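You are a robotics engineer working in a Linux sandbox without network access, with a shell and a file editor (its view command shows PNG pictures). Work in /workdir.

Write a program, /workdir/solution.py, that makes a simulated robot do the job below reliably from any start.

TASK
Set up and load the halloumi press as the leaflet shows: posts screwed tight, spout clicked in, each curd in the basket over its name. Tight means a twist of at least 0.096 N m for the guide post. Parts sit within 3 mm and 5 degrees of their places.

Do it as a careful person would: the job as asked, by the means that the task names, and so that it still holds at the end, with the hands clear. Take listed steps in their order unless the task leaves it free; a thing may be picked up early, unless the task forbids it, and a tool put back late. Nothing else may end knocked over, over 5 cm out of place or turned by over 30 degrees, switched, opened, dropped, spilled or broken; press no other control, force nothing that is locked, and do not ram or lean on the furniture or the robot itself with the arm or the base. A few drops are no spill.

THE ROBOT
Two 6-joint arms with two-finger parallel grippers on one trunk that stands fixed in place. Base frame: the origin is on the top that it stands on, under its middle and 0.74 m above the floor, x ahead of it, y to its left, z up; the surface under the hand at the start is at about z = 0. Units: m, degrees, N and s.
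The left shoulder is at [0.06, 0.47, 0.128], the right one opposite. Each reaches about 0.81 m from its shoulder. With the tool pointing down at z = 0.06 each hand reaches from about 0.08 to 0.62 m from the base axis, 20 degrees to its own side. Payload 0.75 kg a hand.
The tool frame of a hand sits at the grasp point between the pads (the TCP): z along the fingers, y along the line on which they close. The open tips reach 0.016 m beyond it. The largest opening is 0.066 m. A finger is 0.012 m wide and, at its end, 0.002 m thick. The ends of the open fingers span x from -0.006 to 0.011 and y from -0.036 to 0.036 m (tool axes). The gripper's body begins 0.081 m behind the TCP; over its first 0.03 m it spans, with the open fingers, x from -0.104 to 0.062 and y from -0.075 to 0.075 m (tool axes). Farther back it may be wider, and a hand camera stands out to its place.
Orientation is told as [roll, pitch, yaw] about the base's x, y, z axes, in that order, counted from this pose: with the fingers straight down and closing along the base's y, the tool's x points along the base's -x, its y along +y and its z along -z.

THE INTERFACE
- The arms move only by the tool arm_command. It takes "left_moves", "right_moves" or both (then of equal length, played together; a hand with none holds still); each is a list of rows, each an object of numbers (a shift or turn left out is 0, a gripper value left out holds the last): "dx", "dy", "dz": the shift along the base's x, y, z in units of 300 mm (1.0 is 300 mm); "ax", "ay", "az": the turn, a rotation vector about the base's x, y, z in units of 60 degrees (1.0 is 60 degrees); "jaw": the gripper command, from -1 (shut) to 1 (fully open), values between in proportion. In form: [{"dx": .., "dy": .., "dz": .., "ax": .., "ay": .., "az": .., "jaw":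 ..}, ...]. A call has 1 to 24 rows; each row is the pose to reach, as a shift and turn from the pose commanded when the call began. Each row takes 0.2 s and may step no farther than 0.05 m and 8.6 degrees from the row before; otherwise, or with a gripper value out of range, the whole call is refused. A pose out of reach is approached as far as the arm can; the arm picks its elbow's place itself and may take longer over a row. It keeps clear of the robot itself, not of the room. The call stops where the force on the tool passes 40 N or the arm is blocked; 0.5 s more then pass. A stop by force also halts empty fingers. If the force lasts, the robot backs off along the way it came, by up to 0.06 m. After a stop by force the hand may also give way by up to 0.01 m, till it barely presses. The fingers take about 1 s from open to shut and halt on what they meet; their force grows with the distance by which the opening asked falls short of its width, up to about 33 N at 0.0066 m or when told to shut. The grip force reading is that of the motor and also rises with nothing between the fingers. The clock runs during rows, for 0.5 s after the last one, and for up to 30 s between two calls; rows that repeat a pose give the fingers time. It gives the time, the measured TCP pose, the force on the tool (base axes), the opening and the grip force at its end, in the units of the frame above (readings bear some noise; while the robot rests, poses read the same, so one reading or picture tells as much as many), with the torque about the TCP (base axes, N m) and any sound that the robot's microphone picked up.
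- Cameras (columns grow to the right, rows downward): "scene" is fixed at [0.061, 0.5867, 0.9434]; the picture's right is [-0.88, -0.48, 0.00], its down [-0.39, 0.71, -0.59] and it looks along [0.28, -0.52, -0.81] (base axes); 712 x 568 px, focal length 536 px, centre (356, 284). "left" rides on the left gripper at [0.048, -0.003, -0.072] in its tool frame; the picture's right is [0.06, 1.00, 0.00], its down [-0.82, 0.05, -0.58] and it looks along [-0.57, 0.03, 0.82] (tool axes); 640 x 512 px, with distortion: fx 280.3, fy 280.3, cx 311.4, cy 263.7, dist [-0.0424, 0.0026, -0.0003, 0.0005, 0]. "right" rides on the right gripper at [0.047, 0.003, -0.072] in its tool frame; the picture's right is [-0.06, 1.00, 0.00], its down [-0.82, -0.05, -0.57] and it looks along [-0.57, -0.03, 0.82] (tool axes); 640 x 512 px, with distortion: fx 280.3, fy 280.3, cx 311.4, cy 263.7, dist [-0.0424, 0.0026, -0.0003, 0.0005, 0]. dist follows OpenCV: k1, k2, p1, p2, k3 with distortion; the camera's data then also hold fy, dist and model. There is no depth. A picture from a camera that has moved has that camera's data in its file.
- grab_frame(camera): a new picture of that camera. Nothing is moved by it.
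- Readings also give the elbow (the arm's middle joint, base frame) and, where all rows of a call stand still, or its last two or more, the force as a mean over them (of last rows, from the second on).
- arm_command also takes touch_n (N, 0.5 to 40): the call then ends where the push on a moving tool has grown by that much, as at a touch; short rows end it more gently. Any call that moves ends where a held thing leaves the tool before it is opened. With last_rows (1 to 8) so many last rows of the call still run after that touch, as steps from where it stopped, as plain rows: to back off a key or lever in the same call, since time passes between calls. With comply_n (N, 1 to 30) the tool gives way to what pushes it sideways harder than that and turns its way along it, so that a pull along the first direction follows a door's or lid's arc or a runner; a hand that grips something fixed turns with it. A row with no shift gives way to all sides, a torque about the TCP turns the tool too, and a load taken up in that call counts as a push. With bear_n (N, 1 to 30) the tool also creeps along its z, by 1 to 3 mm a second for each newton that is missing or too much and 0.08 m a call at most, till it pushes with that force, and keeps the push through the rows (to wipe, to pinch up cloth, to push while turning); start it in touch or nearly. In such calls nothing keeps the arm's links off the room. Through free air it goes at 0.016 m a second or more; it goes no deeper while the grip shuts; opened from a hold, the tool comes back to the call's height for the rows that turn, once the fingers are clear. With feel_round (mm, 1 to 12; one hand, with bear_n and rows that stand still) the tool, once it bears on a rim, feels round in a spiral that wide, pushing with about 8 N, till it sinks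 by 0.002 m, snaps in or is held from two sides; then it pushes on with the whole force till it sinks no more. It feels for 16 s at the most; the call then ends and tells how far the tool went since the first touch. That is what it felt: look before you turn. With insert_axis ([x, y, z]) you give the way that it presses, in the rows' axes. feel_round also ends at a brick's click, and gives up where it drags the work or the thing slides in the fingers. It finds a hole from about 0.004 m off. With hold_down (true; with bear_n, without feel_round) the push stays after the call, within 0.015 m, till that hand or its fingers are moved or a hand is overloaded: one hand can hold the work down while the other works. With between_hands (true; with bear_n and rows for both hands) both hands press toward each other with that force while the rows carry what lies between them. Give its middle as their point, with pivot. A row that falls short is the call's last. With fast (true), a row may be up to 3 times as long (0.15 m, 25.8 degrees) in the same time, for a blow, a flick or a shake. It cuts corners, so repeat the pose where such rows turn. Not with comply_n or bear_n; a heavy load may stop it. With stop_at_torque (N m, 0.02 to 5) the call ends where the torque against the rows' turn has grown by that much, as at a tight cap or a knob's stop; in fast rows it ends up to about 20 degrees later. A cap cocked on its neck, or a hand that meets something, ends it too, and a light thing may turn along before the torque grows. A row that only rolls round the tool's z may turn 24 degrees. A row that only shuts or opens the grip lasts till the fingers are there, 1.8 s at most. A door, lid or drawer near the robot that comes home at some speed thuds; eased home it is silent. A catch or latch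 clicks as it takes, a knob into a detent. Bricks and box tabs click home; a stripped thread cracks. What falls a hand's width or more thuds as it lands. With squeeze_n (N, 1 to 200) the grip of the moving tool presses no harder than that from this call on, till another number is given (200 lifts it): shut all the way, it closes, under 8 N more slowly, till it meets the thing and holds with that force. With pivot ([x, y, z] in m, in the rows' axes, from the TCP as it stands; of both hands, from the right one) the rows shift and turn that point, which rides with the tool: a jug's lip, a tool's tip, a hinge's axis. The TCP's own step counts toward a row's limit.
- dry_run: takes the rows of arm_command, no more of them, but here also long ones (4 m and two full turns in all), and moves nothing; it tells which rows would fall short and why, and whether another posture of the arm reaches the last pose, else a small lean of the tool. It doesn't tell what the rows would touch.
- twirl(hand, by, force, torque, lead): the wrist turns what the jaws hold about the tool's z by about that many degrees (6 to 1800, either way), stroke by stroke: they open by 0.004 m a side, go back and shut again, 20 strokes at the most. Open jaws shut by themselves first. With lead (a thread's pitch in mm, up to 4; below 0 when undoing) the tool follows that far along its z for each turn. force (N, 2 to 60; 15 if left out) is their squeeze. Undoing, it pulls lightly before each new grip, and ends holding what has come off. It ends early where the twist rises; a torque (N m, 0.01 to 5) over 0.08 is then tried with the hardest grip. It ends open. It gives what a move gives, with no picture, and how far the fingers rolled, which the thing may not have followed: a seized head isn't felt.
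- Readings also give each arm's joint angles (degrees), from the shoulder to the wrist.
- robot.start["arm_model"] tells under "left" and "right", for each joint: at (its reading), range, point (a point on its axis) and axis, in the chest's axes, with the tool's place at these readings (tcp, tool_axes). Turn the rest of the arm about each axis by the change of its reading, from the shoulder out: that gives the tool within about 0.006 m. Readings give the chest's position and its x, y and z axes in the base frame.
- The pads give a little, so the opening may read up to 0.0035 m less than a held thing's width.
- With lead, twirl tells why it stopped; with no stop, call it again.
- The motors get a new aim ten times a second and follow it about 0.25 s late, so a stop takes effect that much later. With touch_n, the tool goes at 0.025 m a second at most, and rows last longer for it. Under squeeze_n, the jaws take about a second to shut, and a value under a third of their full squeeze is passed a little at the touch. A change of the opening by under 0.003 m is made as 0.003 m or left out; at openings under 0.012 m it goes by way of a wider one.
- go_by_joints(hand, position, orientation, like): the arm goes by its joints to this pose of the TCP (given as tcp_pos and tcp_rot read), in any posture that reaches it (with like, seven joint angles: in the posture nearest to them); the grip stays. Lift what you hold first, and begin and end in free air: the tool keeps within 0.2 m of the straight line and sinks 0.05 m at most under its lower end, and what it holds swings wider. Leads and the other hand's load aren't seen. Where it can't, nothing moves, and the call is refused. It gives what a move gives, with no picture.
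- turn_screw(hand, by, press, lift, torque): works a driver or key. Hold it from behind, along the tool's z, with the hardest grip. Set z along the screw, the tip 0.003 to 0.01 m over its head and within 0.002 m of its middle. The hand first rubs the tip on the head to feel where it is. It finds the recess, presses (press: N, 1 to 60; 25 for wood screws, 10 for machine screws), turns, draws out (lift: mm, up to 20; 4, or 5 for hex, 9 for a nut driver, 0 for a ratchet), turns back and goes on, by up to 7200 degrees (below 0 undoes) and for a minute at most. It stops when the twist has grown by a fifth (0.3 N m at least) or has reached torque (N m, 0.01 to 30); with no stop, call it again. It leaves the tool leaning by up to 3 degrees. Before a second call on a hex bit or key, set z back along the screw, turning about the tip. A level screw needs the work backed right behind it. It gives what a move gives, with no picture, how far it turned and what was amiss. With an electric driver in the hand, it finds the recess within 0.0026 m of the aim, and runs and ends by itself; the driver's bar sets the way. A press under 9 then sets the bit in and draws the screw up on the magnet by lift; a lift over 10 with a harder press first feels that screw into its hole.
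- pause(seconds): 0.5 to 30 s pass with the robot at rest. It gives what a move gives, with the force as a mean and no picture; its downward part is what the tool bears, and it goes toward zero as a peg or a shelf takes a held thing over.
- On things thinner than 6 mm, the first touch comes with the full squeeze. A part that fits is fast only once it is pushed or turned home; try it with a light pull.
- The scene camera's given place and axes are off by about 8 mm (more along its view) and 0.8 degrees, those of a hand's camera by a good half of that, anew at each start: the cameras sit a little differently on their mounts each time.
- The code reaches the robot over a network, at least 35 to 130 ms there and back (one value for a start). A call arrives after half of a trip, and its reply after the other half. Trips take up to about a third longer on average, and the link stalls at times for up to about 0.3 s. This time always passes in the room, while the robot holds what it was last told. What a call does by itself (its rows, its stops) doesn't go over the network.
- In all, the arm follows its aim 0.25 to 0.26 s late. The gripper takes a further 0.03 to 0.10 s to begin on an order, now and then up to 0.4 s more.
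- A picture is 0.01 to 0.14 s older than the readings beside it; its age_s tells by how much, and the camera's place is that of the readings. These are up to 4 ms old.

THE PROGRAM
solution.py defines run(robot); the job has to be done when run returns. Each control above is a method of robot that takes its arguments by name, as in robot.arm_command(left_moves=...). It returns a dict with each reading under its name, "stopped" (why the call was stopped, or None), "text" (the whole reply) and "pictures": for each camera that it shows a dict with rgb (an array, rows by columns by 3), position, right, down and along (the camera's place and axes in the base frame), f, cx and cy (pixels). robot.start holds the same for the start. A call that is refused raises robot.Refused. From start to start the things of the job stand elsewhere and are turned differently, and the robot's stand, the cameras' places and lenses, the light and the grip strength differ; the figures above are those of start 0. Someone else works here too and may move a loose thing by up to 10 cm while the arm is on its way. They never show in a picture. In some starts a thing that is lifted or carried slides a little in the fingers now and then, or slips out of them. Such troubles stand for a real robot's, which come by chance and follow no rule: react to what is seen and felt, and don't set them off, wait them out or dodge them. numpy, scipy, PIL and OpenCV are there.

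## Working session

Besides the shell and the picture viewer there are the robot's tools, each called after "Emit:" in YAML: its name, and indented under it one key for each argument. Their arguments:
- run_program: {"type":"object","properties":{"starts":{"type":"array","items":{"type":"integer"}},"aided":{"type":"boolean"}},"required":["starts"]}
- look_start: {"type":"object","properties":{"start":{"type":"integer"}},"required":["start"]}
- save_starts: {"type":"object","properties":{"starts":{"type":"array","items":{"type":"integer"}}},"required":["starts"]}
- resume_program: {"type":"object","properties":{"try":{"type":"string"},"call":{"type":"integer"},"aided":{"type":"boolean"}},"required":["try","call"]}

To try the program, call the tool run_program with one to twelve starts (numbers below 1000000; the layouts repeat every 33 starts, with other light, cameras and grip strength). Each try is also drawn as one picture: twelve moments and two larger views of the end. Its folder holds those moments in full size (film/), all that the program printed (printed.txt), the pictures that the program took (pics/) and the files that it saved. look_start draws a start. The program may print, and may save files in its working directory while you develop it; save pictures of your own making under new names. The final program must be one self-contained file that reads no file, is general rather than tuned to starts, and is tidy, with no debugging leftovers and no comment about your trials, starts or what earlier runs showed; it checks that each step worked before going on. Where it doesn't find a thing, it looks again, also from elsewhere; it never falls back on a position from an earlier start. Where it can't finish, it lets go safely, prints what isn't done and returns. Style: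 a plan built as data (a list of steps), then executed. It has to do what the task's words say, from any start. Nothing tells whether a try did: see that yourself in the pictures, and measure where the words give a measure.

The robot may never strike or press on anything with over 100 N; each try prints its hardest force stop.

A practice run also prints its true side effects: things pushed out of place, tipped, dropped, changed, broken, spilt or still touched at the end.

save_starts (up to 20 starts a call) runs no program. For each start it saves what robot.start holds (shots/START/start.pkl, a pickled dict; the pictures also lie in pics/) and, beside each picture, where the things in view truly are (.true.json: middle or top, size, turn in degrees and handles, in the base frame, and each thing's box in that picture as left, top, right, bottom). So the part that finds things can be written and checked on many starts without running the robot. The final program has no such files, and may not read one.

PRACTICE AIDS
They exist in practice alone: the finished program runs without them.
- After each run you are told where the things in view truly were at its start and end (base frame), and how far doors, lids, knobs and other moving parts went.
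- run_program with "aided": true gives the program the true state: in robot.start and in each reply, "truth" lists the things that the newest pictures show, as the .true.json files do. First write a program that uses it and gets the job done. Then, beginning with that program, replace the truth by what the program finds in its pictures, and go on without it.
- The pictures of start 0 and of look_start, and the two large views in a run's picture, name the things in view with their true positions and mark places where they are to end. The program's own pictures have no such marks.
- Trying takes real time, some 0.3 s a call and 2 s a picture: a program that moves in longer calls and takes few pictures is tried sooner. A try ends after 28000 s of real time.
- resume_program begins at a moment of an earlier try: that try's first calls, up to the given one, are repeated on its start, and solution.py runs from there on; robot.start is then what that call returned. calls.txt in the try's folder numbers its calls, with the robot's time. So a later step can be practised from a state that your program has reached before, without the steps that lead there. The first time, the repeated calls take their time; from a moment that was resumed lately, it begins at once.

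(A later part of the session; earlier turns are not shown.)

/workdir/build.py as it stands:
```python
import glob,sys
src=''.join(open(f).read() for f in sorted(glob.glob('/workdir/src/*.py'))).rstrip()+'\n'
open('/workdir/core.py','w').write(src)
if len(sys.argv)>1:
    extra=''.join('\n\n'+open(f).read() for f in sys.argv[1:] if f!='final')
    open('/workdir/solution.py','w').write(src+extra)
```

```bash
cd /workdir && sed -n 130,369p src/g_planning.py
```

```text
            self.layers.append(heights.reshape(-1) + margin // 2)

    def cells(self, points):
        x, y = [((points[..., i] - self.CORNER[i]) / MM).astype(int).clip(0, self.SIZE[i] - 1) for i in (0, 1)]
        return x * self.SIZE[1] + y

    def room(self, points):
        """How many of the margins each set of points keeps."""
        cells, heights = self.cells(points), points[..., 2] / MM
        row, column = np.nonzero(heights < self.layers[-1][cells])
        kept = sum(heights[row, column] >= layer[cells[row, column]] for layer in self.layers)
        room = np.full(len(points), len(MARGINS))
        np.minimum.at(room, row, kept)
        return room

    def hazard(self, points):
        """From 0 to 1, how apt a load over each point is to fall where no hand can take it:
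        behind the board, or on the cup."""
        x, y, _ = apply(inverse(self.board), points).T
        behind = (np.sign(self.board[0, 0]) * x / SCATTER + 0.5).clip(0, 1) * (np.abs(y) < DECK_HALF[1] + SCATTER)
        return np.maximum(behind, 0.8 * (np.hypot(x - CUP_SEAT[0] * MM, y) < SCATTER))

    def crowding(self, arm, q, opening, cargo=NO_CARGO):
        """The cost of how near each posture brings the arm and its cargo to anything."""
        T, joints, _ = forward(arm.shoulder, q)
        fingers, body = hand_points(opening)
        forearm = np.linspace(joints[:, 2], joints[:, 4], 12, axis=1)[:, :, None] + FOREARM
        body = np.concatenate([apply(T, body), forearm.reshape(len(q), -1, 3)], 1)
        return FINGER_CROWDING[self.room(apply(T, np.vstack([fingers, cargo])))] + BODY_CROWDING[self.room(body)]

    def add_crowding(self, costs, arm, q, opening):
        """Adds to the costs that are finite the crowding of their postures, and their nearness to shunned ones."""
        for shunned in arm.shunned:
            costs += 8 * (1 - np.abs(q - shunned).max(1) / (15 * DEG)).clip(0)
        finite = np.flatnonzero(np.isfinite(costs))
        for batch in np.split(finite, range(100, len(finite), 100)) if len(finite) else ():
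            costs[batch] += self.crowding(arm, q[batch], opening)


@dataclass
class Grasp:
    """The tool's pose in the thing's frame, and the point of the tool at which the pads touch."""
    tool: np.ndarray
    pinch: np.ndarray
    opening: float
    hold: Hold


@functools.cache
def grasps_of(kind, tipped):
    """For each of the kind's holds, and for one with the very fingertips that reaches farther,
    the grasps in which only the pads touch it."""
    skin, holds, groups = cKDTree(SHAPES[kind].skin), HANDLING[kind].holds, []
    reaching = replace(holds[0], depth=5, cost=2, tilts=FROM_AFAR, final=False)

    def clear(tool, opening):
        gaps = [skin.query(apply(tool, part), distance_upper_bound=0.01)[0].min() for part in hand_points(opening)]
        return gaps[0] > 2 * MM and gaps[1] > 7 * MM

    for hold in holds + (RIGHTING_HOLDS[kind] if tipped else [reaching]):
        pinch, opening, grasps = FINGERTIP - hold.depth * MM * UP, min((hold.width + hold.gap) * MM, WIDEST), []
        for yaw, tilt in itertools.product(hold.yaws, hold.tilts):
            axes = about_x(hold.sway * DEG) @ tool_axes(yaw * DEG, tilt * DEG)
            tool = pose(np.array(hold.point) * MM, axes) @ pose(-pinch)
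            if clear(tool, opening) and clear(tool, min(opening, (hold.width + 22) * MM)):
                grasps.append(Grasp(tool, pinch, opening, hold))
        groups.append(grasps)
    return [grasps for grasps in groups if grasps]


def grasp_costs(arm, kind, groups, T, relief, rise):
    """For each of these grasps of a thing at T: its cost, and the best turn for it about the thing's own axis."""
    count, costs = HANDLING[kind].symmetry, []
    spins = pose(rotation=about_z(np.arange(count) * 2 * np.pi / count))
    for grasps in groups:
        hold = grasps[0].hold
        tools = (T @ spins @ np.array([grasp.tool for grasp in grasps])[:, None]).reshape(-1, 4, 4)
        q = backward(arm.shoulder, np.stack([tools, shifted(tools, rise * UP), standoff(tools)]))
        cost = strain(q).max(0) + (lean(-tools) / (40 * DEG)) ** 2 + (tools[:, 2, 1] / 0.25) ** 2 + hold.cost / 2
        unsuited = Thing(kind, T).tipped and hold.tilts != ALL_ROUND
        cost[(np.ptp(q, axis=0).max(1) > 60 * DEG) | (cost > 15) | unsuited] = np.inf
        for postures in q[::2]:
            relief.add_crowding(cost, arm, postures, grasps[0].opening)
        costs.append(cost.reshape(len(grasps), count))
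    costs = np.vstack(costs)
    return costs.min(1), spins[costs.argmin(1)]


@dataclass
class Leg:
    """One carry: the arm takes the thing with this grasp and sets it down at the target."""
    arm: Arm
    grasp: Grasp
    target: np.ndarray
    final: bool
    cost: float


def free_spots(thing, relief, most=36):
    """Poses at which the thing may be set down on the way, with the most room round it. An upright one stays so."""
    kind = thing.kind
    rests = [pose(rotation=about_z(yaw)) @ rest for rest in (RESTS[kind] if thing.tipped else [pose()])
             for yaw in yaws_of(45 if Thing(kind, rest).turns else 360)]
    rests = [shifted(rest, -apply(rest, SHAPES[kind].centre) * [1, 1, 0]) for rest in rests]
    grid = np.stack(np.meshgrid(np.arange(0.06, 0.7, 0.015), np.arange(-0.5, 0.5, 0.015), [0.0]), -1).reshape(-1, 3)
    awkward = np.abs(grid[:, 1]) + 0.5 * np.abs(grid[:, 0] - 0.2)
    spots = []
    for rest in rests:
        outline = apply(rest, SHAPES[kind].skin[::1 + len(SHAPES[kind].skin) // 200]) * [1, 1, 0]
        cost = BODY_CROWDING[relief.room(grid[:, None] + outline + 15 * MM * UP)] + 4 * awkward
        cost[relief.room(grid[:, None] + outline + 4 * MM * UP) < 2] = np.inf
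        for _ in range(max(most // len(rests), 8)):
            if np.isfinite(cost.min()):
                spots.append(shifted(rest, grid[cost.argmin()]))
                cost[norm(grid - grid[cost.argmin()]) < 0.06] = np.inf
    return spots


def first_leg(arms, thing, goal, relief, spots=()):
    """The first carry of the cheapest way to the goal, straight or over some of the spots."""
    kind, poses, groups = thing.kind, [goal, thing.pose, *spots], grasps_of(thing.kind, thing.tipped)
    grasps = [(arm, grasp) for arm in arms for group in groups for grasp in group]
    rises = [HANDLING[kind].gates[0] * MM + HOVER] + [LIFT] * (len(poses) - 1)
    costs, spins = zip(*[map(np.concatenate, zip(*[grasp_costs(arm, kind, groups, T, relief, rise) for arm in arms]))
                         for T, rise in zip(poses, rises)])
    costs = np.array(costs)
    costs[0, [not grasp.hold.final for _, grasp in grasps]] = np.inf
    legs = np.array([(cost + costs).min(1) for cost in costs])
    total, towards = sparse.csgraph.dijkstra(legs + COST_OF_A_LEG, indices=0, return_predecessors=True)
    if not np.isfinite(total[1]):
        return Leg(None, None, None, False, np.inf)
    stop = towards[1]
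    best = (costs[1] + costs[stop]).argmin()
    arm, grasp = grasps[best]
    return Leg(arm, replace(grasp, tool=spins[1][best] @ grasp.tool),
               poses[stop] @ spins[stop][best] @ inverse(spins[1][best]), stop == 0, total[1])


def ways_down(leg, spots, relief):
    """Carries that take the leg's thing, as it now lies in the fingers, to one of the spots; the cheapest first."""
    legs, grasp = [], replace(leg.grasp, tool=inverse(leg.arm.held))
    for spot in spots:
        (cost,), (spin,) = grasp_costs(leg.arm, leg.arm.cargo.kind, [[grasp]], spot, relief, LIFT)
        legs += [replace(leg, target=spot @ spin, final=False, cost=cost)] * bool(np.isfinite(cost))
    return sorted(legs, key=lambda way: way.cost)


def best_stroke(arms, axis, relief):
    """The arm, the tool's poses round the upright post and their pinch, for the best clockwise stroke."""
    options, steps = [], len(yaws_of(STROKE_STEP))
    spins = pose(rotation=about_z(-yaws_of(STROKE_STEP)))
    for arm, height, tilt in itertools.product(arms, (60, 85, 105), range(-60, 61, 10)):
        stroke = spins @ pose(height * MM * UP, tool_axes(0, tilt * DEG)) @ pose(-STROKE_PINCH)
        q = backward(arm.shoulder, axis @ stroke)
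        cost = strain(q) + (tilt / 50) ** 2 + abs(height - 85) / 100
        cost += 0.2 * strain(backward(arm.shoulder, standoff(axis @ stroke)))
        cost[np.abs(q - np.roll(q, 1, 0)).max(1) > 3 * STROKE_STEP * DEG] = np.inf
        relief.add_crowding(cost, arm, q, STROKE_OPENING)
        for sweep in (40, 60, 80, 100, 120, 160, 200, 240):
            windows = (np.arange(steps)[:, None] + np.arange(sweep // STROKE_STEP + 1)) % steps
            worst = cost[windows].max(1)
            options.append((worst.min() + 400 / sweep, arm, stroke[windows[worst.argmin()]]))
    cost, arm, stroke = min(options, key=lambda option: option[0])
    if not np.isfinite(cost):
        raise Trouble("no hand can turn the post")
    return arm, stroke


def waypoints(arm, ends, relief):
    """The two end postures, and others that a route between them may pass: beside and over them, drawn in,
    or in a lane before the board."""
    tools, parked = arm.tool_at(ends), stance(arm, *PARKED)
    outward = (tools[:, :3, 3] - arm.shoulder) * [1, 1, 0]
    drawn_in = RISES[::2, None] + EASY_RADIUS * unit(outward) - outward
    in_lane = LANES[:, None] + (relief.board - tools)[:, :3, 3] * [1, 0, 0]
    shifts = (*WAYS_OUT, *RISES, *drawn_in, *in_lane)
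    raised = np.array([*[shifted(tools, shift) for shift in shifts], standoff(tools)])
    stops = [*backward(arm.shoulder, raised, np.minimum(ends[:, 2], 45 * DEG)),
             [np.r_[q[0], parked[1:5], q[5]] for q in ends]]
    return np.vstack([ends, np.vstack(stops).clip(JOINT_LOW, JOINT_HIGH)])


def route(arm, goal, relief):
    """Stretches of joint angles that lead from the arm's posture to the goal, clear of everything,
    with a load kept low, level and before the board. A goal that can't be reached is shunned."""
    stops, cargo = waypoints(arm, np.array([arm.q, goal]), relief), arm.cargo_skin
    lengths = np.abs((stops[:, None] - stops) * [1, 1, 1, 0.5, 0.5, 0.3]).max(2)
    efforts = 0.075 + 0.1 * strain(stops).clip(0, 5)
    costs, paths = lengths + efforts + efforts[:, None], {}
    ways_out = [{0, 2 + 2 * i} for i in range(len(WAYS_OUT))]
    while True:
        total, towards = sparse.csgraph.dijkstra(costs, indices=1, return_predecessors=True)
        if not np.isfinite(total[0]):
            arm.shunned.append(goal)
            raise Trouble(f"the {arm.hand} arm has no clear way")
        chain = [0]
        while chain[-1] != 1:
            chain.append(towards[chain[-1]])
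        links = list(zip(chain, chain[1:]))
        if all(link in paths for link in links):
            return [paths[link] for link in links]
        for a, b in set(links) - set(paths):
            paths[a, b] = np.linspace(stops[a], stops[b], 4 + int(lengths[a, b] / (1.2 * DEG)))
            paths[b, a] = paths[a, b][::-1]
            tools = arm.tool_at(paths[a, b])
            heights = apply(tools[1:], np.vstack([FINGERTIP, cargo]))[..., 2].min(1)
            steps = norm(np.diff(tools[:, :2, 3], axis=0))
            toll = 20 * steps @ (heights < CRUISING_HEIGHT)
            if arm.cargo:
                tipping = lean(tools @ arm.held).max() - lean(arm.tool_at(stops[:2]) @ arm.held).max()
                toll += 60 * np.mean(heights ** 2) * lengths[a, b] + (max(tipping, 0) / (14 * DEG)) ** 2
                toll += 15 * steps @ relief.hazard(tools[1:, :3, 3])
            crowding = relief.crowding(arm, paths[a, b][1:-1], arm.opening, cargo)
            toll += crowding.clip(0, 30 if {a, b} in ways_out else np.inf).sum()
            costs[a, b] = costs[b, a] = costs[a, b] + toll


def viewpoints(arms, points, relief, count, distance, facing=UP):
    """Arms and postures from which the points are seen, from that side and in several directions."""
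    rng, middle, options = np.random.default_rng(0), points.mean(0), []
    for arm in arms if count else ():
        draws = rng.uniform([-180, 0, -180, 2, -25, 0.8], [180, 70, 180, 20, 25, 1.4], (4000, 6))
        yaw, tilt, roll, down, aside, reach = draws.T
        axes = tool_axes(yaw * DEG, tilt * DEG) @ about_z(roll * DEG)
        sight = axes @ about_y(-down * DEG) @ about_x(aside * DEG) @ UP
        eyes = middle - sight * distance * reach[:, None]
        q = backward(arm.shoulder, pose(eyes - axes @ arm.mount[:3, 3], axes))
        cost = strain(q) + 2 * reach + 0.5 / (-sight @ facing).clip(1e-3) ** 2 + (aside / 30) ** 2
        best = cost.argsort()[:300]
        q, sight, eyes, cost = q[best], sight[best], eyes[best], cost[best]
        rays = points + (eyes[:, None] - points) * np.linspace(0.08, 1, 40)[:, None, None, None]
        cost += 10 * (rays[..., 2] / MM < relief.layers[0][relief.cells(rays)]).any(0).mean(1)
        relief.add_crowding(cost, arm, q, WIDEST)
        options += zip(cost, [arm] * len(q), q, sight)
    chosen = []
    for _ in range(count):
        def cost_of(option):
            return option[0] + sum(4 * max(0, 1 - norm(option[3] - other[3]) / 0.6) for other in chosen)
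        chosen.append(min(options, key=cost_of))
    return sorted([(arm, q) for cost, arm, q, _ in chosen if np.isfinite(cost)], key=lambda option: option[0].hand)
```

```bash
cd /workdir && sed -n 1,275p src/f_finding.py; cat t_aft.py
```

```text
# -------------------------------------------------------------------- finding

@dataclass
class Looks:
    """How a kind of thing rests on the table and shows from above."""
    count: int
    rest: np.ndarray
    levels: tuple
    yaws: np.ndarray
    play: dict
    tints: list


def yaws_of(step, span=360):
    return np.arange(0, span, step) * DEG


def resting(kind, pitch, roll=0):
    """The pose in which the kind rests on the table when it is tipped over by so many degrees."""
    T = pose(rotation=about_y(pitch * DEG) @ about_x(roll * DEG))
    return shifted(T, -apply(T, np.vstack(SHAPES[kind].lofts))[:, 2].min() * UP)


TIPPINGS = {"post": [(93.9,)], "cup": [(85.8,), (180,)], "spout": [(-90,), (175,), (0, 90), (0, -90)],
            "basket": [(83.5,), (180,)], "curd": [(85,), (180,)], "follower": [(123.7,), (180,)],
            "beam": [(90,)], "weight": [(90,)]}
RESTS = {kind: [pose(), *[resting(kind, *angles) for angles in tippings]] for kind, tippings in TIPPINGS.items()}
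PROPPED = {kind: [resting(kind, 0, 20)] if kind == "beam" else [resting(kind, pitch) for pitch in (25, 45, 65)]
           for kind in RESTS}
CURD_TINTS = {"plain": (0.5, -0.23, -0.31), "mint": (0.45, -0.29, -0.08), "chilli": (0.35, 0.03, -0.02)}
LOOKS = {
    "board": Looks(1, pose(), (88, 10), yaws_of(3), dict(x=8, y=8, yaw=3), [(0.17, 0, 0.08)]),
    "leaflet": Looks(1, pose(), (4,), np.arange(-30, 31, 3) * DEG, dict(x=8, y=30, yaw=3), [(0.5, -0.23, -0.31)]),
    "slate": Looks(1, pose(), (4,), yaws_of(3, 180), dict(x=8, y=6, yaw=3), [(-0.25, -0.25, -0.38)]),
    "beam": Looks(1, pose(), (15,), yaws_of(3, 180), dict(x=5, y=8, yaw=2), [(-0.2, 0.04, -0.14)]),
    "curd": Looks(4, pose(), (45,), yaws_of(360), dict(x=5, y=5), list(CURD_TINTS.values())),
    "cup": Looks(1, pose(), (45,), yaws_of(360), dict(x=5, y=5), [(-0.1, -0.2, -0.3)]),
    "weight": Looks(2, pose(), (32,), yaws_of(360), dict(x=5, y=5), [(-0.55, -0.18, -0.29)]),
    "basket": Looks(4, pose(), (32,), yaws_of(360), dict(x=5, y=5), [(-0.3, -0.09, 0.1)]),
    "follower": Looks(4, pose(), (10, 32), yaws_of(360), dict(x=5, y=5), [(0.22, -0.05, 0.05)]),
    "post": Looks(2, RESTS["post"][1], (15,), yaws_of(6), dict(x=8, y=5, z=1, pitch=1, yaw=5), [(0.0, 0.02, 0.18)]),
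    "spout": Looks(1, pose(), (10,), yaws_of(10), dict(x=5, y=5, yaw=8),
                   [(-0.5, 0.36, 0.2), (-0.2, 0.25, 0.1), (0.3, 0.15, 0.0), (0.45, -0.15, -0.2)]),
}
UNEVEN = dict(z=4, roll=14, pitch=14)
TINT_SPREAD = np.array([0.3, 0.08, 0.1], np.float32)
FLOORS = (2, 10, DECK + 3)
TRUST = (0, 0.55, 0.8, 1)
CELL = 2.5 * MM
SCENERY = ("board", "leaflet", "slate")
LEAST_MERIT = {"leaflet": 0.2, "slate": 0.3, "board": 0.3, "spout": 0.65}
TABLE_TOP = np.array([[-0.05, -0.72], [0.84, 0.72]])


def likeness(tint, kinds):
    """From 0 to 1: how like one of these tints, and how unlike the table's, each tint is."""
    own, table = [np.min([(((tint - np.float32(kind)) / TINT_SPREAD) ** 2).sum(-1) for kind in group], 0)
                  for group in (kinds, [(-0.15, 0, 0), (0.1, 0, 0)])]
    return (table + 0.2) / (table + 0.6) / (1 + own / 4) ** 2


def learn_table_tint(arm, views):
    grid = np.stack(np.meshgrid(np.arange(0.1, 0.7, 0.02), np.arange(-0.6, 0.6, 0.02), [0.0]), -1)[:, :, 0]
    tints = []
    for view in views:
        pixels, shown = view.shows(grid)
        tints.append(view.tint(pixels)[shown & (norm(grid - view.eye) < 0.5)])
    arm.table_tint = arm.table_tint + np.median(np.vstack(tints), 0)


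class TopView:
    """The pictures laid over each other on level planes, in which only edges at that height coincide."""

    def __init__(self, views, area, screens=()):
        self.views, self.corner, self.screens, self.levels = views, area[0], screens, {}
        self.grid = np.stack(np.meshgrid(*[np.arange(*ends, CELL) for ends in area.T]), -1)

    def shadow(self, view, height):
        """Where the screens hide the plane at this height."""
        mask = np.zeros(self.grid.shape[:2], np.uint8)
        for screen in self.screens:
            for loft in screen.shape.lofts:
                corners = apply(screen.pose, loft) - view.eye
                depth = view.eye[2] - height
                if corners[:, 2].max() > -depth:
                    cast = view.eye[:2] + corners[:, :2] * depth / (-corners[:, 2:]).clip(0.02, depth)
                    cv2.fillConvexPoly(mask, cv2.convexHull(((cast - self.corner) / CELL).astype(np.int32)), 1)
        return mask > 0

    def level(self, millimetres):
        """The mean tint, and the mean edge strength as a vector of twice the edge's angle."""
        if millimetres not in self.levels:
            points = np.dstack([self.grid, np.full(self.grid.shape[:2], millimetres * MM)]).astype(np.float32)
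            sums = np.zeros((*points.shape[:2], 6), np.float32)
            for view in self.views:
                pixels, shown = view.shows(points)
                rays = (view.eye - points).astype(np.float32)
                shown &= ~self.shadow(view, millimetres * MM)
                weight = shown * (rays[..., 2] / (rays ** 2).sum(2) ** 1.5) ** 2
                colour = view.sample(pixels)
                dx, dy = [cv2.Sobel(colour, -1, *axis, scale=0.125) / (colour[..., :1] + 30)
                          for axis in ((1, 0), (0, 1))]
                edge = np.dstack([(dx * dx - dy * dy).sum(2), 2 * (dx * dy).sum(2)])
                edge /= norm(edge)[..., None] + 0.03 ** 2
                sums += np.dstack([view.tint(pixels), edge, np.ones_like(weight)]) * weight[..., None]
            means = sums[..., :5] / (sums[..., 5:] + 1)
            self.levels[millimetres] = means[..., :3], cv2.GaussianBlur(means[..., 3:], (0, 0), 0.8)
        return self.levels[millimetres]

    def candidates(self, kind, count, looks, floor=0):
        """The poses at which the kind's outline and tint match best, on a floor so many millimetres high."""
        shape, rest = SHAPES[kind], looks.rest
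        facing = shape.normals @ rest[2, :3] > 0.05
        shown = (facing[:, 0] != facing[:, 1]) | (shape.crease & facing.any(1))
        points, tangents = apply(rest, shape.points[shown]), shape.tangents[shown] @ rest[:3, :3].T
        gaps = np.abs(points[:, 2:] - np.array(looks.levels) * MM)
        shown = (gaps.min(1) < 9 * MM) & (np.abs(tangents[:, 2]) < 0.7)
        points, tangents, tier = points[shown], tangents[shown], gaps.argmin(1)[shown]
        skin = apply(rest, shape.skin)
        skin = skin[np.abs(skin[:, 2] - looks.levels[0] * MM) < 25 * MM]
        middle = skin.mean(0) * [1, 1, 0]
        half = int(norm((np.vstack([points, skin]) - middle)[:, :2]).max() / CELL) + 2

        def correlate(image, places, weights, yaw):
            kernel = np.zeros((2 * half + 1, 2 * half + 1), np.float32)
            cells = np.rint((places - middle) @ about_z(yaw).T / CELL).astype(int) + half
            np.add.at(kernel, (cells[:, 1], cells[:, 0]), weights)
            return cv2.filter2D(image, -1, kernel, borderType=cv2.BORDER_CONSTANT)

        tint = likeness(self.level(floor + looks.levels[0])[0], looks.tints)
        maps = [self.level(floor + height)[1] for height in looks.levels]
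        best, best_yaw = np.zeros((2, *tint.shape))
        for yaw in looks.yaws:
            angles = 2 * (np.arctan2(tangents[:, 1], tangents[:, 0]) + yaw) + np.pi
            edges = sum(correlate(maps[k][..., i], points[tier == k], wave(angles[tier == k]), yaw)
                        for k in range(len(maps)) for i, wave in enumerate((np.cos, np.sin)))
            score = edges / len(points) * (0.2 + correlate(tint, skin, 1 / len(skin), yaw))
            best, best_yaw = np.maximum(best, score), np.where(score > best, yaw, best_yaw)
        poses = []
        for _ in range(count):
            cell = np.unravel_index(best.argmax(), best.shape)
            for flip in (0, np.pi)[:1 + (len(looks.yaws) > 1 and shape.radius < 0.1)]:
                spot = pose((*self.grid[cell], floor * MM), about_z(best_yaw[cell] + flip))
                poses.append(spot @ shifted(rest, -middle))
            best[norm(self.grid - self.grid[cell]) < 0.02] = 0
        return poses


def nearest_views(views, point, count):
    shown = [view for view in views if view.shows(point[None, None])[1].all()]
    return sorted(shown, key=lambda view: norm(view.eye - point))[:count]


def tints_of(thing, views, others=()):
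    """Tints of the thing's skin where the pictures show it."""
    skin = apply(thing.pose, thing.shape.skin[::1 + len(thing.shape.skin) // 400])
    tints = [np.zeros((0, 3))]
    for view in views:
        pixels, shown = view.shows(skin[None])
        shown &= ~view.hidden(skin, [(body.shape, body.pose) for body in (thing, *others)])
        tints.append(view.tint(pixels)[shown])
    return np.vstack(tints)


def merit_of(thing, found, views, others):
    """How well a fitted thing matches the pictures, by the share of its edges that was found and by its tint."""
    tints = tints_of(thing, views, others)
    return found * (0.7 + likeness(tints, LOOKS[thing.kind].tints).mean()) if len(tints) else 0.0


def flavour_of(curd, views, others):
    _, red, yellow = tints_of(curd, nearest_views(views, curd.centre, 4), others).T
    if len(red) == 0:
        return curd.flavour
    return "mint" if np.percentile(yellow - red, 80) > 0.16 else "chilli" if np.percentile(red, 80) > 0.03 else "plain"


def name_patch(board, y):
    """A grid of points over the name under the ring at y."""
    across, up = np.meshgrid(np.sign(y) * NAME_Y[abs(y)] + np.arange(-21, 21, 0.5), np.arange(66, 79, 0.5))
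    return apply(board.pose, np.dstack([np.full(up.shape, FRONT), across, up]) * MM)


def redness_of_ink(patch, view):
    """How much redder the letters in the patch are than the wood round them."""
    tints = view.tint(view.project(patch)).reshape(-1, 3)
    dark, light = np.array_split(tints[tints[:, 0].argsort()], 4)[::3]
    ink = dark.mean(0) - light.mean(0)
    return ink[1] / max(-ink[0], 0.2)


def share_on_slate(kind, T, others):
    """How much of the thing's underside lies over the slate."""
    skin = apply(T, SHAPES[kind].skin)
    underside = skin[skin[:, 2] < skin[:, 2].min() + 8 * MM]
    half = SHAPES["slate"].skin.max(0) + 2 * MM
    return max([np.mean((np.abs(apply(inverse(slate.pose), underside)) < half)[:, :2].all(1))
                for slate in others if slate.kind == "slate"], default=0.0)


def fit_near(kind, T, views, play, others):
    """The thing fitted to the pictures within the play round this pose, and how well it matches them."""
    shape = SHAPES[kind]
    views = nearest_views(views, apply(T, shape.centre), 8 if shape.radius > 0.1 else 4)
    spread = spread_of(**play, axes=about_z(heading(T @ inverse(LOOKS[kind].rest))), pivot=T[:3, :3] @ shape.centre)
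    T = search(shape, T, views, spread, others)
    T, found = refine(shape, T, views, T, spread / 2, others)
    thing = Thing(kind, T)
    return thing, merit_of(thing, found, views, others)


def overlaps(thing, other):
    """Whether the two would take up much the same place, as seen from above."""
    apart = norm(thing.centre - other.centre) > thing.shape.radius + other.shape.radius
    if apart or "slate" in (thing.kind, other.kind):
        return False
    small, large = sorted((thing, other), key=lambda body: body.shape.radius)
    gaps = cKDTree(apply(large.pose, large.shape.skin)[:, :2]).query(apply(small.pose, small.shape.skin)[:, :2])[0]
    return np.mean(gaps < 3 * MM) > 0.4


def find_things(views, wanted, known):
    """Looks for the wanted numbers of each kind among the known things. Gives those that it is sure of."""
    screens = [thing for thing in known if thing.kind in SCENERY]
    top, fits, found = TopView(views, TABLE_TOP, screens), [], []
    for kind, count in wanted.items():
        for T in top.candidates(kind, count + 4, LOOKS[kind]):
            share = share_on_slate(kind, T, screens)
            play = LOOKS[kind].play | (UNEVEN if 0 < share < 0.65 else {})
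            fits.append(fit_near(kind, shifted(T, SLATE_TOP * MM * min(1, 2 * share) * UP), views, play, screens))
    for thing, merit in sorted(fits, key=lambda fit: -fit[1]):
        taken = sum(other.kind == thing.kind for other in found) == wanted[thing.kind]
        likely = merit > LEAST_MERIT.get(thing.kind, 0.45)
        if likely and not taken and not any(overlaps(thing, other) for other in known + found):
            found.append(thing)
    for curd in (thing for thing in found if thing.kind == "curd"):
        curd.flavour = flavour_of(curd, views, [other for other in known + found if other is not curd])
    return found


def looks_at_rest(kind, rest):
    """How the kind shows from above when it rests like this."""
    if np.allclose(rest, LOOKS[kind].rest):
        return LOOKS[kind]
    top, turns = int(apply(rest, SHAPES[kind].skin)[:, 2].max() / MM), Thing(kind, rest).turns
    return replace(LOOKS[kind], rest=rest, levels=range(top - 3, 0, -12), yaws=yaws_of(6 if turns else 360),
                   play=dict(x=6, y=6, yaw=5 * turns))


def find_stray(thing, views, known, middle, reach):
    """The best fit, and its merit, of a thing that was moved or fell: at its last pose, or within the reach round
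    the middle, on the table or the board, in any rest or else propped up by something.
    It counts for less if few pictures show it, or if they show another flavour."""
    kind, screens = thing.kind, [other for other in known if other.kind in SCENERY]
    board = next(other for other in screens if other.kind == "board")
    top = TopView(views, (middle[:2] + [[-reach], [reach]]).clip(*TABLE_TOP), screens)

    def rated(fit, merit):
        alien = thing.flavour and thing.flavour != flavour_of(fit, views, known)
        return fit, merit * TRUST[len(nearest_views(views, fit.centre, 3))] * (0.5 if alien else 1)

    fits = [rated(*fit_near(kind, thing.pose, views, dict(x=6, y=6, yaw=4 * thing.turns) | UNEVEN, known))]
    for rests in (RESTS[kind], PROPPED[kind]):
        for rest, floor in itertools.product(rests, FLOORS):
            looks = looks_at_rest(kind, rest)
            for T in top.candidates(kind, 3, looks, floor):
                on_board = (np.abs(apply(inverse(board.pose), Thing(kind, T).centre))[:2] < DECK_HALF).all()
                if on_board == (floor > DECK):
                    fit, merit = fit_near(kind, T, views, looks.play | UNEVEN, known)
                    if not any(overlaps(fit, other) for other in known if other is not board):
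                        fits.append(rated(fit, merit))
        best = max(fits, key=lambda option: option[1])
        if best[1] > 0.8:
            break
    return best
from t_fol import *
import re
# followers against the board in each measure() of the last steps
for name in sys.argv[1:]:
    arms=arms_of(name); F=fits(name); print(name)
    first=min(r['n'] for r in F if r['kind']=='follower' and r['caller']=='measure')
    for r in F:
        if r['caller']=='measure' and r['kind'] in('beam','weight'):
            V=views_of(name,r,arms); others=[Thing(k,T) for k,T in r['others']]+[Thing(r['kind'],r['U'])]
            board=[o for o in others if o.kind=='board'][0]; out=[]
            for y in RING_Y:
                P=board.pose@pose(np.array([0,y,133.7])*MM)
                f=min([o for o in others if o.kind=='follower'],key=lambda o:norm(o.pose[:3,3]-P[:3,3]))
                rest=[o for o in others if o is not f]
                n=sum(len(v.outline(SHAPES['follower'],P,rest)) for v in V)
                T,found=best_fit(SHAPES['follower'],P,V,spread_of(1.5,1.5,.3,.2,.2,.1),[spread_of(5,5)],rest)
                out.append('%s>%s %.2f n%3d'%((inverse(P)@f.pose)[:2,3]*1e3,(inverse(P)@T)[:2,3]*1e3,found,n))
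            print(' ',r['n'],r['kind'],' | '.join(out))
```

```bash
cd /workdir && python3 build.py && cat t_fol.py | head -40; time python3 t_aft.py 040_start219 040_start207 036_start191 2>&1 | cut -c1-230
```

```text
from dv import *
from t_land import fits
import sys
@functools.cache
def picmap(name):
    calls=[int(l.split()[0]) for l in open(f'runs/{name}/calls.txt') if 'grab_frame' in l]
    pics=sorted(glob.glob(f'runs/{name}/pics/*.png'),key=lambda f:int(f.split('/')[-1].split('_')[0]))[3:]
    return dict(zip(calls,pics))
def views_of(name,r,arms):
    V=[]
    for v in r['views']:
        w=pic_view(arms,picmap(name)[v['call']],v['opening']); w.stand_at(v['tool']); V.append(w)
    return V
def arms_of(name):
    D=pickle.load(open(f'runs/{name}/survey.pkl','rb')); arms=[]
    for h in HANDS:
        a=Arm.__new__(Arm); a.__dict__.update(D['arms'][h]); arms.append(a)
    return arms
if __name__=='__main__':
    ims=[]
    for name,n in (('030_start25',1445),('030_start22',1280),('030_start29',1200),('030_start30',1180)):
        arms=arms_of(name); r=min([r for r in fits(name) if r['kind']=='follower' and r['caller']=='fit_in_hand'],key=lambda r:abs(r['n']-n))
        v=views_of(name,r,arms)[0]
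        ims.append(overlay(v,[(SHAPES['follower'],r['U'])],5,80))
    mont(ims,'v/a.png',2)
040_start219
  2260 beam [-0.84 -0.02]>[ 1.03 -0.53] 0.52 n 31 | [-0.54  0.72]>[-2.23  0.75] 0.93 n 72 | [-1.02 -0.34]>[-2.87 -0.86] 0.87 n 71 | [-0.46  0.32]>[ 1.11 -1.74] 0.86 n 25
  2271 beam [-0.84 -0.02]>[-0.9   0.08] 0.92 n 64 | [-0.54  0.72]>[-1.64 -0.12] 0.66 n 92 | [-1.02 -0.34]>[-2.37 -1.32] 0.66 n 75 | [-0.46  0.32]>[-4.16 -0.36] 0.87 n 33
  2309 weight [-0.84 -0.02]>[-0.95  0.08] 0.79 n 75 | [-0.54  0.72]>[-2.04 -0.25] 0.77 n 79 | [-1.02 -0.34]>[-1.76 -1.19] 1.00 n 19 | [-0.46  0.32]>[0. 0.] 0.00 n  0
  2319 beam [-0.84 -0.02]>[-1.03  0.11] 0.90 n 42 | [-0.54  0.72]>[-2.05 -0.49] 0.76 n 65 | [-1.02 -0.34]>[-2.53 -1.54] 0.75 n 62 | [-0.46  0.32]>[-2.71 -3.3 ] 0.88 n 65
  2364 weight [-0.84 -0.02]>[-1.06  0.67] 0.97 n 31 | [-0.54  0.72]>[-1.7   0.96] 0.87 n 31 | [-1.02 -0.34]>[-2.71  0.05] 0.88 n 66 | [-0.46  0.32]>[-1.4   0.04] 0.70 n 72
040_start207
  2176 beam [-0.4  -0.01]>[-0.18  0.47] 0.83 n 34 | [-0.99 -0.11]>[-0.32  0.36] 0.75 n 73 | [0.23 0.14]>[ 0.95 -0.41] 0.86 n 72 | [0.77 0.65]>[-0.62  1.9 ] 0.78 n 68
  2186 beam [-0.4  -0.01]>[ 0.12 -0.01] 0.95 n 50 | [-0.99 -0.11]>[-0.61  0.05] 0.88 n117 | [0.23 0.14]>[ 1.   -0.33] 0.80 n114 | [0.77 0.65]>[0.91 0.52] 0.70 n 87
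  2226 weight [-0.4  -0.01]>[0.67 0.84] 0.89 n 90 | [-0.99 -0.11]>[-0.28  0.69] 0.93 n 91 | [0.23 0.14]>[-0.61 -0.39] 0.65 n 51 | [0.77 0.65]>[-0.48  0.84] 0.73 n 37
  2234 beam [-0.4  -0.01]>[0.93 0.9 ] 0.86 n 99 | [-0.99 -0.11]>[-0.12  0.79] 0.88 n104 | [0.23 0.14]>[-2.47  0.15] 0.83 n100 | [0.77 0.65]>[-0.78  1.47] 0.69 n 96
  2305 beam [-0.4  -0.01]>[0.75 1.08] 0.90 n117 | [-0.99 -0.11]>[-0.2   0.86] 0.91 n122 | [0.23 0.14]>[1.5  0.98] 0.92 n 87 | [0.77 0.65]>[-0.49  1.24] 0.83 n 40
  2346 weight [-0.4  -0.01]>[0.87 0.75] 0.92 n 77 | [-0.99 -0.11]>[-0.2   0.82] 0.91 n 85 | [0.23 0.14]>[1.65 1.23] 0.93 n 82 | [0.77 0.65]>[-0.74 -0.37] 0.78 n 83
036_start191
  1626 beam [0.5 0.3]>[0.27 1.55] 0.82 n 95 | [-0.25 -0.64]>[-0.86  0.27] 0.70 n 95 | [0.18 0.32]>[-0.27  0.72] 0.90 n 95 | [-0.21  0.23]>[-3.14 -0.77] 0.94 n 72
  1630 beam [0.5 0.3]>[0.3  1.55] 0.84 n 85 | [-0.25 -0.64]>[-0.54  0.18] 0.85 n111 | [0.18 0.32]>[-0.12  0.76] 0.79 n110 | [-0.21  0.23]>[-0.68  0.84] 0.58 n 35
  1673 weight [0.5 0.3]>[0.24 1.31] 0.89 n 95 | [-0.25 -0.64]>[-0.36 -0.28] 0.92 n 70 | [0.18 0.32]>[ 0.13 -0.23] 0.94 n 58 | [-0.21  0.23]>[-3.12 -1.51] 0.88 n 27
  1680 beam [0.5 0.3]>[0.08 1.75] 0.84 n 82 | [-0.25 -0.64]>[-0.3  -0.05] 0.86 n110 | [0.18 0.32]>[0.22 0.5 ] 0.86 n111 | [-0.21  0.23]>[-3.3   4.79] 0.60 n 40
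  1721 weight [0.5 0.3]>[0.12 1.43] 0.97 n 37 | [-0.25 -0.64]>[-0.35 -0.05] 0.98 n 40 | [0.18 0.32]>[0.03 0.66] 0.93 n 83 | [-0.21  0.23]>[-5.04  0.02] 0.77 n 63
real	0m6.998s
user	0m12.790s
sys	0m0.120s
```

```bash
cd /workdir && cat src/c_sight.py; sed -n 95,145p src/a_base.py
```

```text
# ------------------------------------------------------- pictures and fitting

OPPONENT = np.array([[0.3, 0.5, 0.2], [1.2, -1.2, 0.0], [0.5, 0.5, -1.0]], np.float32)
TINT = np.array([[0.3, 0.5, 0.2], [1, -1, 0], [0, 1, -1]], np.float32)
NEAR_PLANE = 0.01


@dataclass(eq=False)
class Thing:
    kind: str
    pose: np.ndarray
    flavour: str = ""
    placed: bool = False
    lost: bool = False

    @property
    def shape(self):
        return SHAPES[self.kind]

    @property
    def centre(self):
        return apply(self.pose, self.shape.centre)

    @property
    def marks(self):
        """A few points spread over it."""
        return apply(self.pose, self.shape.skin[::40])

    @property
    def turns(self):
        """Whether a turn about the upright changes its look."""
        return self.kind in ("beam", "spout") or abs(self.pose[2, 2]) < 0.95

    @property
    def tipped(self):
        return bool(lean(self.pose) > 30 * DEG)


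class Assembly:
    """The edges and triangles of things that move as one, in the frame of the first."""

    def __init__(self, things):
        parts = [(thing.shape, inverse(things[0].pose) @ thing.pose) for thing in things]
        self.points = np.concatenate([apply(T, shape.points) for shape, T in parts])
        self.triangles = np.concatenate([apply(T, shape.triangles) for shape, T in parts])
        self.tangents = np.concatenate([shape.tangents @ T[:3, :3].T for shape, T in parts])
        self.normals = np.concatenate([shape.normals @ T[:3, :3].T for shape, T in parts])
        self.crease = np.concatenate([shape.crease for shape, _ in parts])
        self.rough = np.concatenate([shape.rough for shape, _ in parts])
        self.centre = things[0].shape.centre
        self.radius = norm(self.points - self.centre).max()


class View:
    """One picture of a hand's camera. Its place follows the arm's present calibration."""

    def __init__(self, arm, picture, told_pose):
        self.arm, self.told_pose, self.opening, self.rgb = arm, told_pose, arm.opening, picture["rgb"]
        self.focal = np.array([picture["f"], picture.get("fy", picture["f"])])
        self.centre = np.array([picture["cx"], picture["cy"]])
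        self.dist = np.array(picture.get("dist", np.zeros(5)), float)
        self.size = np.array(self.rgb.shape[1::-1])
        self.colour = cv2.GaussianBlur(self.rgb.astype(np.float32), (0, 0), 0.6) @ OPPONENT.T
        self.locate()

    def locate(self):
        self.reading = backward(self.arm.told_shoulder, self.told_pose @ inverse(self.arm.told_mount))
        self.stand_at(self.arm.tool_at(self.reading + self.arm.offsets))

    def stand_at(self, tool):
        self.tool, self.pose = tool, tool @ self.arm.mount
        self.eye = self.pose[:3, 3]

    def project(self, points):
        local = (points - self.eye) @ self.pose[:3, :3]
        flat = local[..., :2] / np.maximum(local[..., 2:], 1e-3)
        x, y = np.moveaxis(flat.clip(-2.2, 2.2), -1, 0)
        r = x * x + y * y
        k1, k2, p1, p2, k3 = self.dist
        gain = 1 + r * (k1 + r * (k2 + r * k3))
        return np.stack([x * gain + 2 * p1 * x * y + p2 * (r + 2 * x * x),
                         y * gain + 2 * p2 * x * y + p1 * (r + 2 * y * y)], -1) * self.focal + self.centre

    def undistort(self, pixels):
        K = np.array([[self.focal[0], 0, self.centre[0]], [0, self.focal[1], self.centre[1]], [0, 0, 1]])
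        return cv2.undistortPoints(np.asarray(pixels, float).reshape(-1, 1, 2), K, self.dist)[:, 0]

    def inside(self, pixels, border=4):
        return ((pixels > border) & (pixels < self.size - 1 - border)).all(-1)

    def sample(self, pixels, image=None):
        image = self.colour if image is None else image
        return cv2.remap(image, pixels.astype(np.float32), None, cv2.INTER_LINEAR, borderMode=cv2.BORDER_REPLICATE)

    def finger_poses(self):
        return {side: self.tool @ pose((0, side * self.opening / 2, 0)) for side in FINGERS}

    def clear_mask(self):
        """1 where the fingers don't cover the picture."""
        mask = np.ones(self.rgb.shape[:2], np.uint8)
        for side, T in self.finger_poses().items():
            for loft in FINGERS[side].lofts:
                cv2.fillConvexPoly(mask, cv2.convexHull(self.project(apply(T, loft)).astype(np.int32)), 0)
        return cv2.erode(mask, np.ones((7, 7), np.uint8))

    def shows(self, points):
        """The pixels of a grid of points, and whether each lies in the picture, clear of the fingers."""
        pixels = self.project(points)
        ahead = (points - self.eye) @ self.pose[:3, 2] > NEAR_PLANE
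        return pixels, ahead & self.inside(pixels) & (self.sample(pixels, self.clear_mask()) > 0)

    def tint(self, pixels):
        """Lightness, redness and yellowness, against those of the table top."""
        return np.log(self.sample(pixels, self.rgb).astype(np.float32) + 10) @ TINT.T - self.arm.table_tint

    def hidden(self, points, bodies):
        """Which points lie behind one of the bodies, given as (shape, pose)."""
        rays = points - self.eye
        reach = norm(rays)
        rays = rays / reach[:, None]
        hidden = np.zeros(len(points), bool)
        for shape, T in bodies:
            middle = apply(T, shape.centre) - self.eye
            along = (rays @ middle).clip(0, reach)
            near = np.flatnonzero(norm(middle - rays * along[:, None]) < shape.radius)
            if len(near):
                corners = apply(T, shape.triangles) - self.eye
                sides = np.cross(corners, np.roll(corners, -1, 1))
                volume = (sides[:, 0] * corners[:, 2]).sum(1)
                sides, volume = sides[volume < 0], volume[volume < 0]
                share = (rays[near] @ sides.reshape(-1, 3).T).reshape(len(near), -1, 3)
                hit = (share <= 0).all(2) & (share.sum(2) * (reach[near, None] - MM) < volume)
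                hidden[near] |= hit.any(1)
        return hidden

    def outline(self, shape, T, others=(), most=400):
        """Indices of the shape's edge samples that this picture should show."""
        facing = np.einsum("nkd,nd->nk", shape.normals, apply(inverse(T), self.eye) - shape.points) > 0
        index = np.flatnonzero((facing[:, 0] != facing[:, 1]) | (shape.crease & facing.any(1)))
        points = apply(T, shape.points[index])
        index = index[self.inside(self.project(points)) & ((points - self.eye) @ self.pose[:3, 2] > NEAR_PLANE)]
        index = index[::1 + len(index) // (2 * most)]
        bodies = [(shape, T), *[(FINGERS[s], F) for s, F in self.finger_poses().items()],
                  *[(other.shape, other.pose) for other in others]]
        return index[~self.hidden(apply(T, shape.points[index]), bodies)]

    def across(self, points, tangents):
        """Pixels of edge samples, the edges' normals there, and pixels moved along these per metre."""
        pixels = self.project(points)
        slopes = np.stack([self.project(points + 1e-4 * axis) - pixels for axis in np.eye(3)], -1) / 1e-4
        normals = unit(np.einsum("nkd,nd->nk", slopes, tangents))[:, ::-1] * [1, -1]
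        return pixels, normals, np.einsum("nk,nkd->nd", normals, slopes)

    def edge_strength(self, pixels, normals, reach):
        """Edge contrast, in 0..1, at half-pixel steps from -reach to reach across each edge."""
        steps = np.arange(-2 * reach - 2, 2 * reach + 3) / 2
        line = pixels[:, None] + normals[:, None] * steps[:, None]
        along = normals[:, None, ::-1] * [1.2, -1.2]
        profile = (self.sample(line - along) + self.sample(line) + self.sample(line + along)) / 3
        slope = norm(profile[:, 3:-1] - profile[:, 1:-3]) / (profile[:, 2:-2, 0] + 30)
        return slope / (slope + 0.06)

    def find_edges(self, pixels, normals, reach):
        """The offset of the nearest clear edge across each sample, and its contrast."""
        strength = self.edge_strength(pixels, normals, reach)
        left, mid, right = strength[:, :-2], strength[:, 1:-1], strength[:, 2:]
        offsets = np.arange(1 - 2 * reach, 2 * reach) / 2
        merit = ((mid >= left) & (mid > right)) * mid ** 2 * np.exp(-(offsets / reach) ** 2)
        pick = np.arange(len(pixels)), merit.argmax(1)
        fine = (left - right)[pick] / np.minimum(4 * (left - 2 * mid + right)[pick], -1e-6)
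        return offsets[pick[1]] + fine.clip(-0.25, 0.25), mid[pick] * (merit[pick] > 0)


def lattice(play, radius, most=6000):
    """Evenly spaced twists from minus to plus each column of play, and the step between them at that radius."""
    sizes, step = norm(play[:3].T) + radius * norm(play[3:].T), 0.8 * MM
    while np.prod(2 * np.rint(sizes / step) + 1) > most:
        step *= 1.1
    steps = [np.arange(-n, n + 1) / max(n, 1) for n in np.rint(sizes / step)]
    return np.stack(np.meshgrid(*steps), -1).reshape(-1, 6) @ play.T, step


def search(shape, T, views, play, others):
    """The nudge of T, within the play, that lays the most edges on edges in the pictures."""
    twists, step = lattice(play, 0.6 * shape.radius)
    scores = np.zeros(len(twists))
    for view in views:
        index = view.outline(shape, T, others, 120)
        if len(index) < 10:
            continue
        points = apply(T, shape.points[index])
        pixels, normals, slopes = view.across(points, shape.tangents[index] @ T[:3, :3].T)
        moves = twists @ np.c_[slopes, np.cross(points - T[:3, 3], slopes)].T
        reach = int(min(np.abs(moves).max(), 60)) + 2
        width = 1 + 2 * int(np.median(norm(slopes) * (step / 2 + shape.rough[index])))
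        strength = cv2.blur(cv2.dilate(view.edge_strength(pixels, normals, reach), np.ones((1, width))), (width + 2, 1))
        steps = np.rint(2 * (moves + reach)).astype(int).clip(0, 4 * reach)
        scores += strength[np.arange(len(index)), steps].sum(1)
    return nudged(T, twists[scores.argmax()])


def refine(shape, T, views, prior, doubt, others):
    """Least-squares fit of the pose to the pictures' edges, starting from T.

    The columns of doubt are the twists by which the prior pose may be off.
    Gives the pose and the share of the expected edges that were found there.
    """
    stiffness = np.linalg.inv(doubt @ doubt.T + 1e-12 * np.eye(6))
    for round_, reach in enumerate((4, 3, 2, 2)):
        if round_ % 2 == 0:
            outlines = [view.outline(shape, T, others) for view in views]
        if sum(map(len, outlines)) < 15:
            return T, 0.0
        samples = []
        for view, index in zip(views, outlines):
            if len(index):
                points = apply(T, shape.points[index])
                pixels, normals, slopes = view.across(points, shape.tangents[index] @ T[:3, :3].T)
                stray = shape.rough[index] * norm(slopes)
                samples.append((np.c_[slopes, np.cross(points - T[:3, 3], slopes)], stray,
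                                *view.find_edges(pixels, normals, reach + round(np.median(stray)))))
        rows, stray, offsets, contrast = map(np.concatenate, zip(*samples))
        step, error = np.zeros(6), twist_between(T, prior)
        for _ in range(4):
            miss = offsets - rows @ step
            weight = contrast ** 2 / (1 + 4 * stray ** 2) / (1 + (miss / (0.3 * reach + 2 * stray)) ** 2) ** 2
            step = np.linalg.solve((rows.T * weight) @ rows + stiffness,
                                   (rows.T * weight) @ offsets + stiffness @ error)
        T = nudged(T, step)
        found = float(np.mean((np.abs(miss) < np.hypot(1, 1.5 * stray)) * np.clip(contrast / 0.4, 0, 1) ** 2))
    return T, found


def best_fit(shape, T, views, doubt, plays, others):
    """The fit within the doubt round T, or one within a wider play where that comes out clearly better."""
    best = refine(shape, T, views, T, doubt, others)
    for play in plays:
        wider = refine(shape, search(shape, T, views, play, others), views, T, np.c_[doubt, play / 3], others)
        if wider[1] > best[1] + 0.04:
            best = wider
    return best


def spread_of(x=0.0, y=0.0, z=0.0, roll=0.0, pitch=0.0, yaw=0.0, axes=np.eye(3), pivot=np.zeros(3)):
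    """Twists, as columns, of so many millimetres along the axes and degrees about them, round the pivot."""
    twists = np.block([[axes, np.cross(pivot, axes.T).T], [np.zeros((3, 3)), axes]])
    return twists * np.r_[np.array([x, y, z]) * MM, np.array([roll, pitch, yaw]) * DEG]


def heading(T):
    return np.arctan2(T[1, 0], T[0, 0])


def lean(T):
    return np.arccos(np.clip(T[..., 2, 2], -1, 1))


def tool_axes(yaw, tilt=0.0):
    """Fingers down, then tilted by tilt toward the compass direction yaw."""
    return about_z(yaw) @ about_y(np.pi - tilt)


# ----------------------------------------------------------------- kinematics

LINKS = np.array([[0, 0, 0], [0, 0, 0], [0.05955, 0, 0.3], [0, 0, 0.2], [0, 0, 0.1], [0, 0, 0.1047]])
TCP_BEYOND_ROLL = 0.095
JOINT_LOW = np.array([-120, -95, 29, -130, 18, -166]) * DEG
JOINT_HIGH = np.array([120, 66, 165, 130, 120, 166]) * DEG


def forward(shoulder, q):
    """The tool pose, and each joint's point and axis, for one set of angles or many."""
    R, p, points, axes = about_z(0 * q[..., 0]), shoulder, [], []
    for i, link in enumerate(LINKS):
        bends = i in (1, 2, 4)
        p = p + R @ link
        points.append(p)
        axes.append(R[..., 1 if bends else 2])
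        R = R @ (about_y if bends else about_z)(q[..., i])
    return pose(p + R[..., 2] * TCP_BEYOND_ROLL, R), np.stack(points, -2), np.stack(axes, -2)


def backward(shoulder, T, least_elbow=0.0):
    """Joint angles with the elbow up and the wrist unflipped. Out of reach, the hand falls short."""
    wrist = T[..., :3, 3] - T[..., :3, 2] * (LINKS[5, 2] + TCP_BEYOND_ROLL) - shoulder
    upper, fore, crook = norm(LINKS[2]), LINKS[3, 2] + LINKS[4, 2], np.arctan2(LINKS[2, 0], LINKS[2, 2])
    bend = np.arccos(np.clip((norm(wrist) ** 2 - upper ** 2 - fore ** 2) / (2 * upper * fore), -1, 1))
    bend = np.maximum(bend, least_elbow - crook)
    waist = np.arctan2(wrist[..., 1], wrist[..., 0])
    lift = (np.arctan2(norm(wrist[..., :2]), wrist[..., 2]) - crook
            - np.arctan2(fore * np.sin(bend), upper + fore * np.cos(bend)))
    W = (about_z(waist) @ about_y(lift + bend + crook)).swapaxes(-1, -2) @ T[..., :3, :3]
    return np.stack([waist, lift, bend + crook, np.arctan2(W[..., 1, 2], W[..., 0, 2]),
                     lean(W), np.arctan2(W[..., 2, 1], -W[..., 2, 0])], -1)


def within_limits(q, grace=0.0):
    return bool(((JOINT_LOW - grace < q) & (q < JOINT_HIGH + grace)).all())
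```

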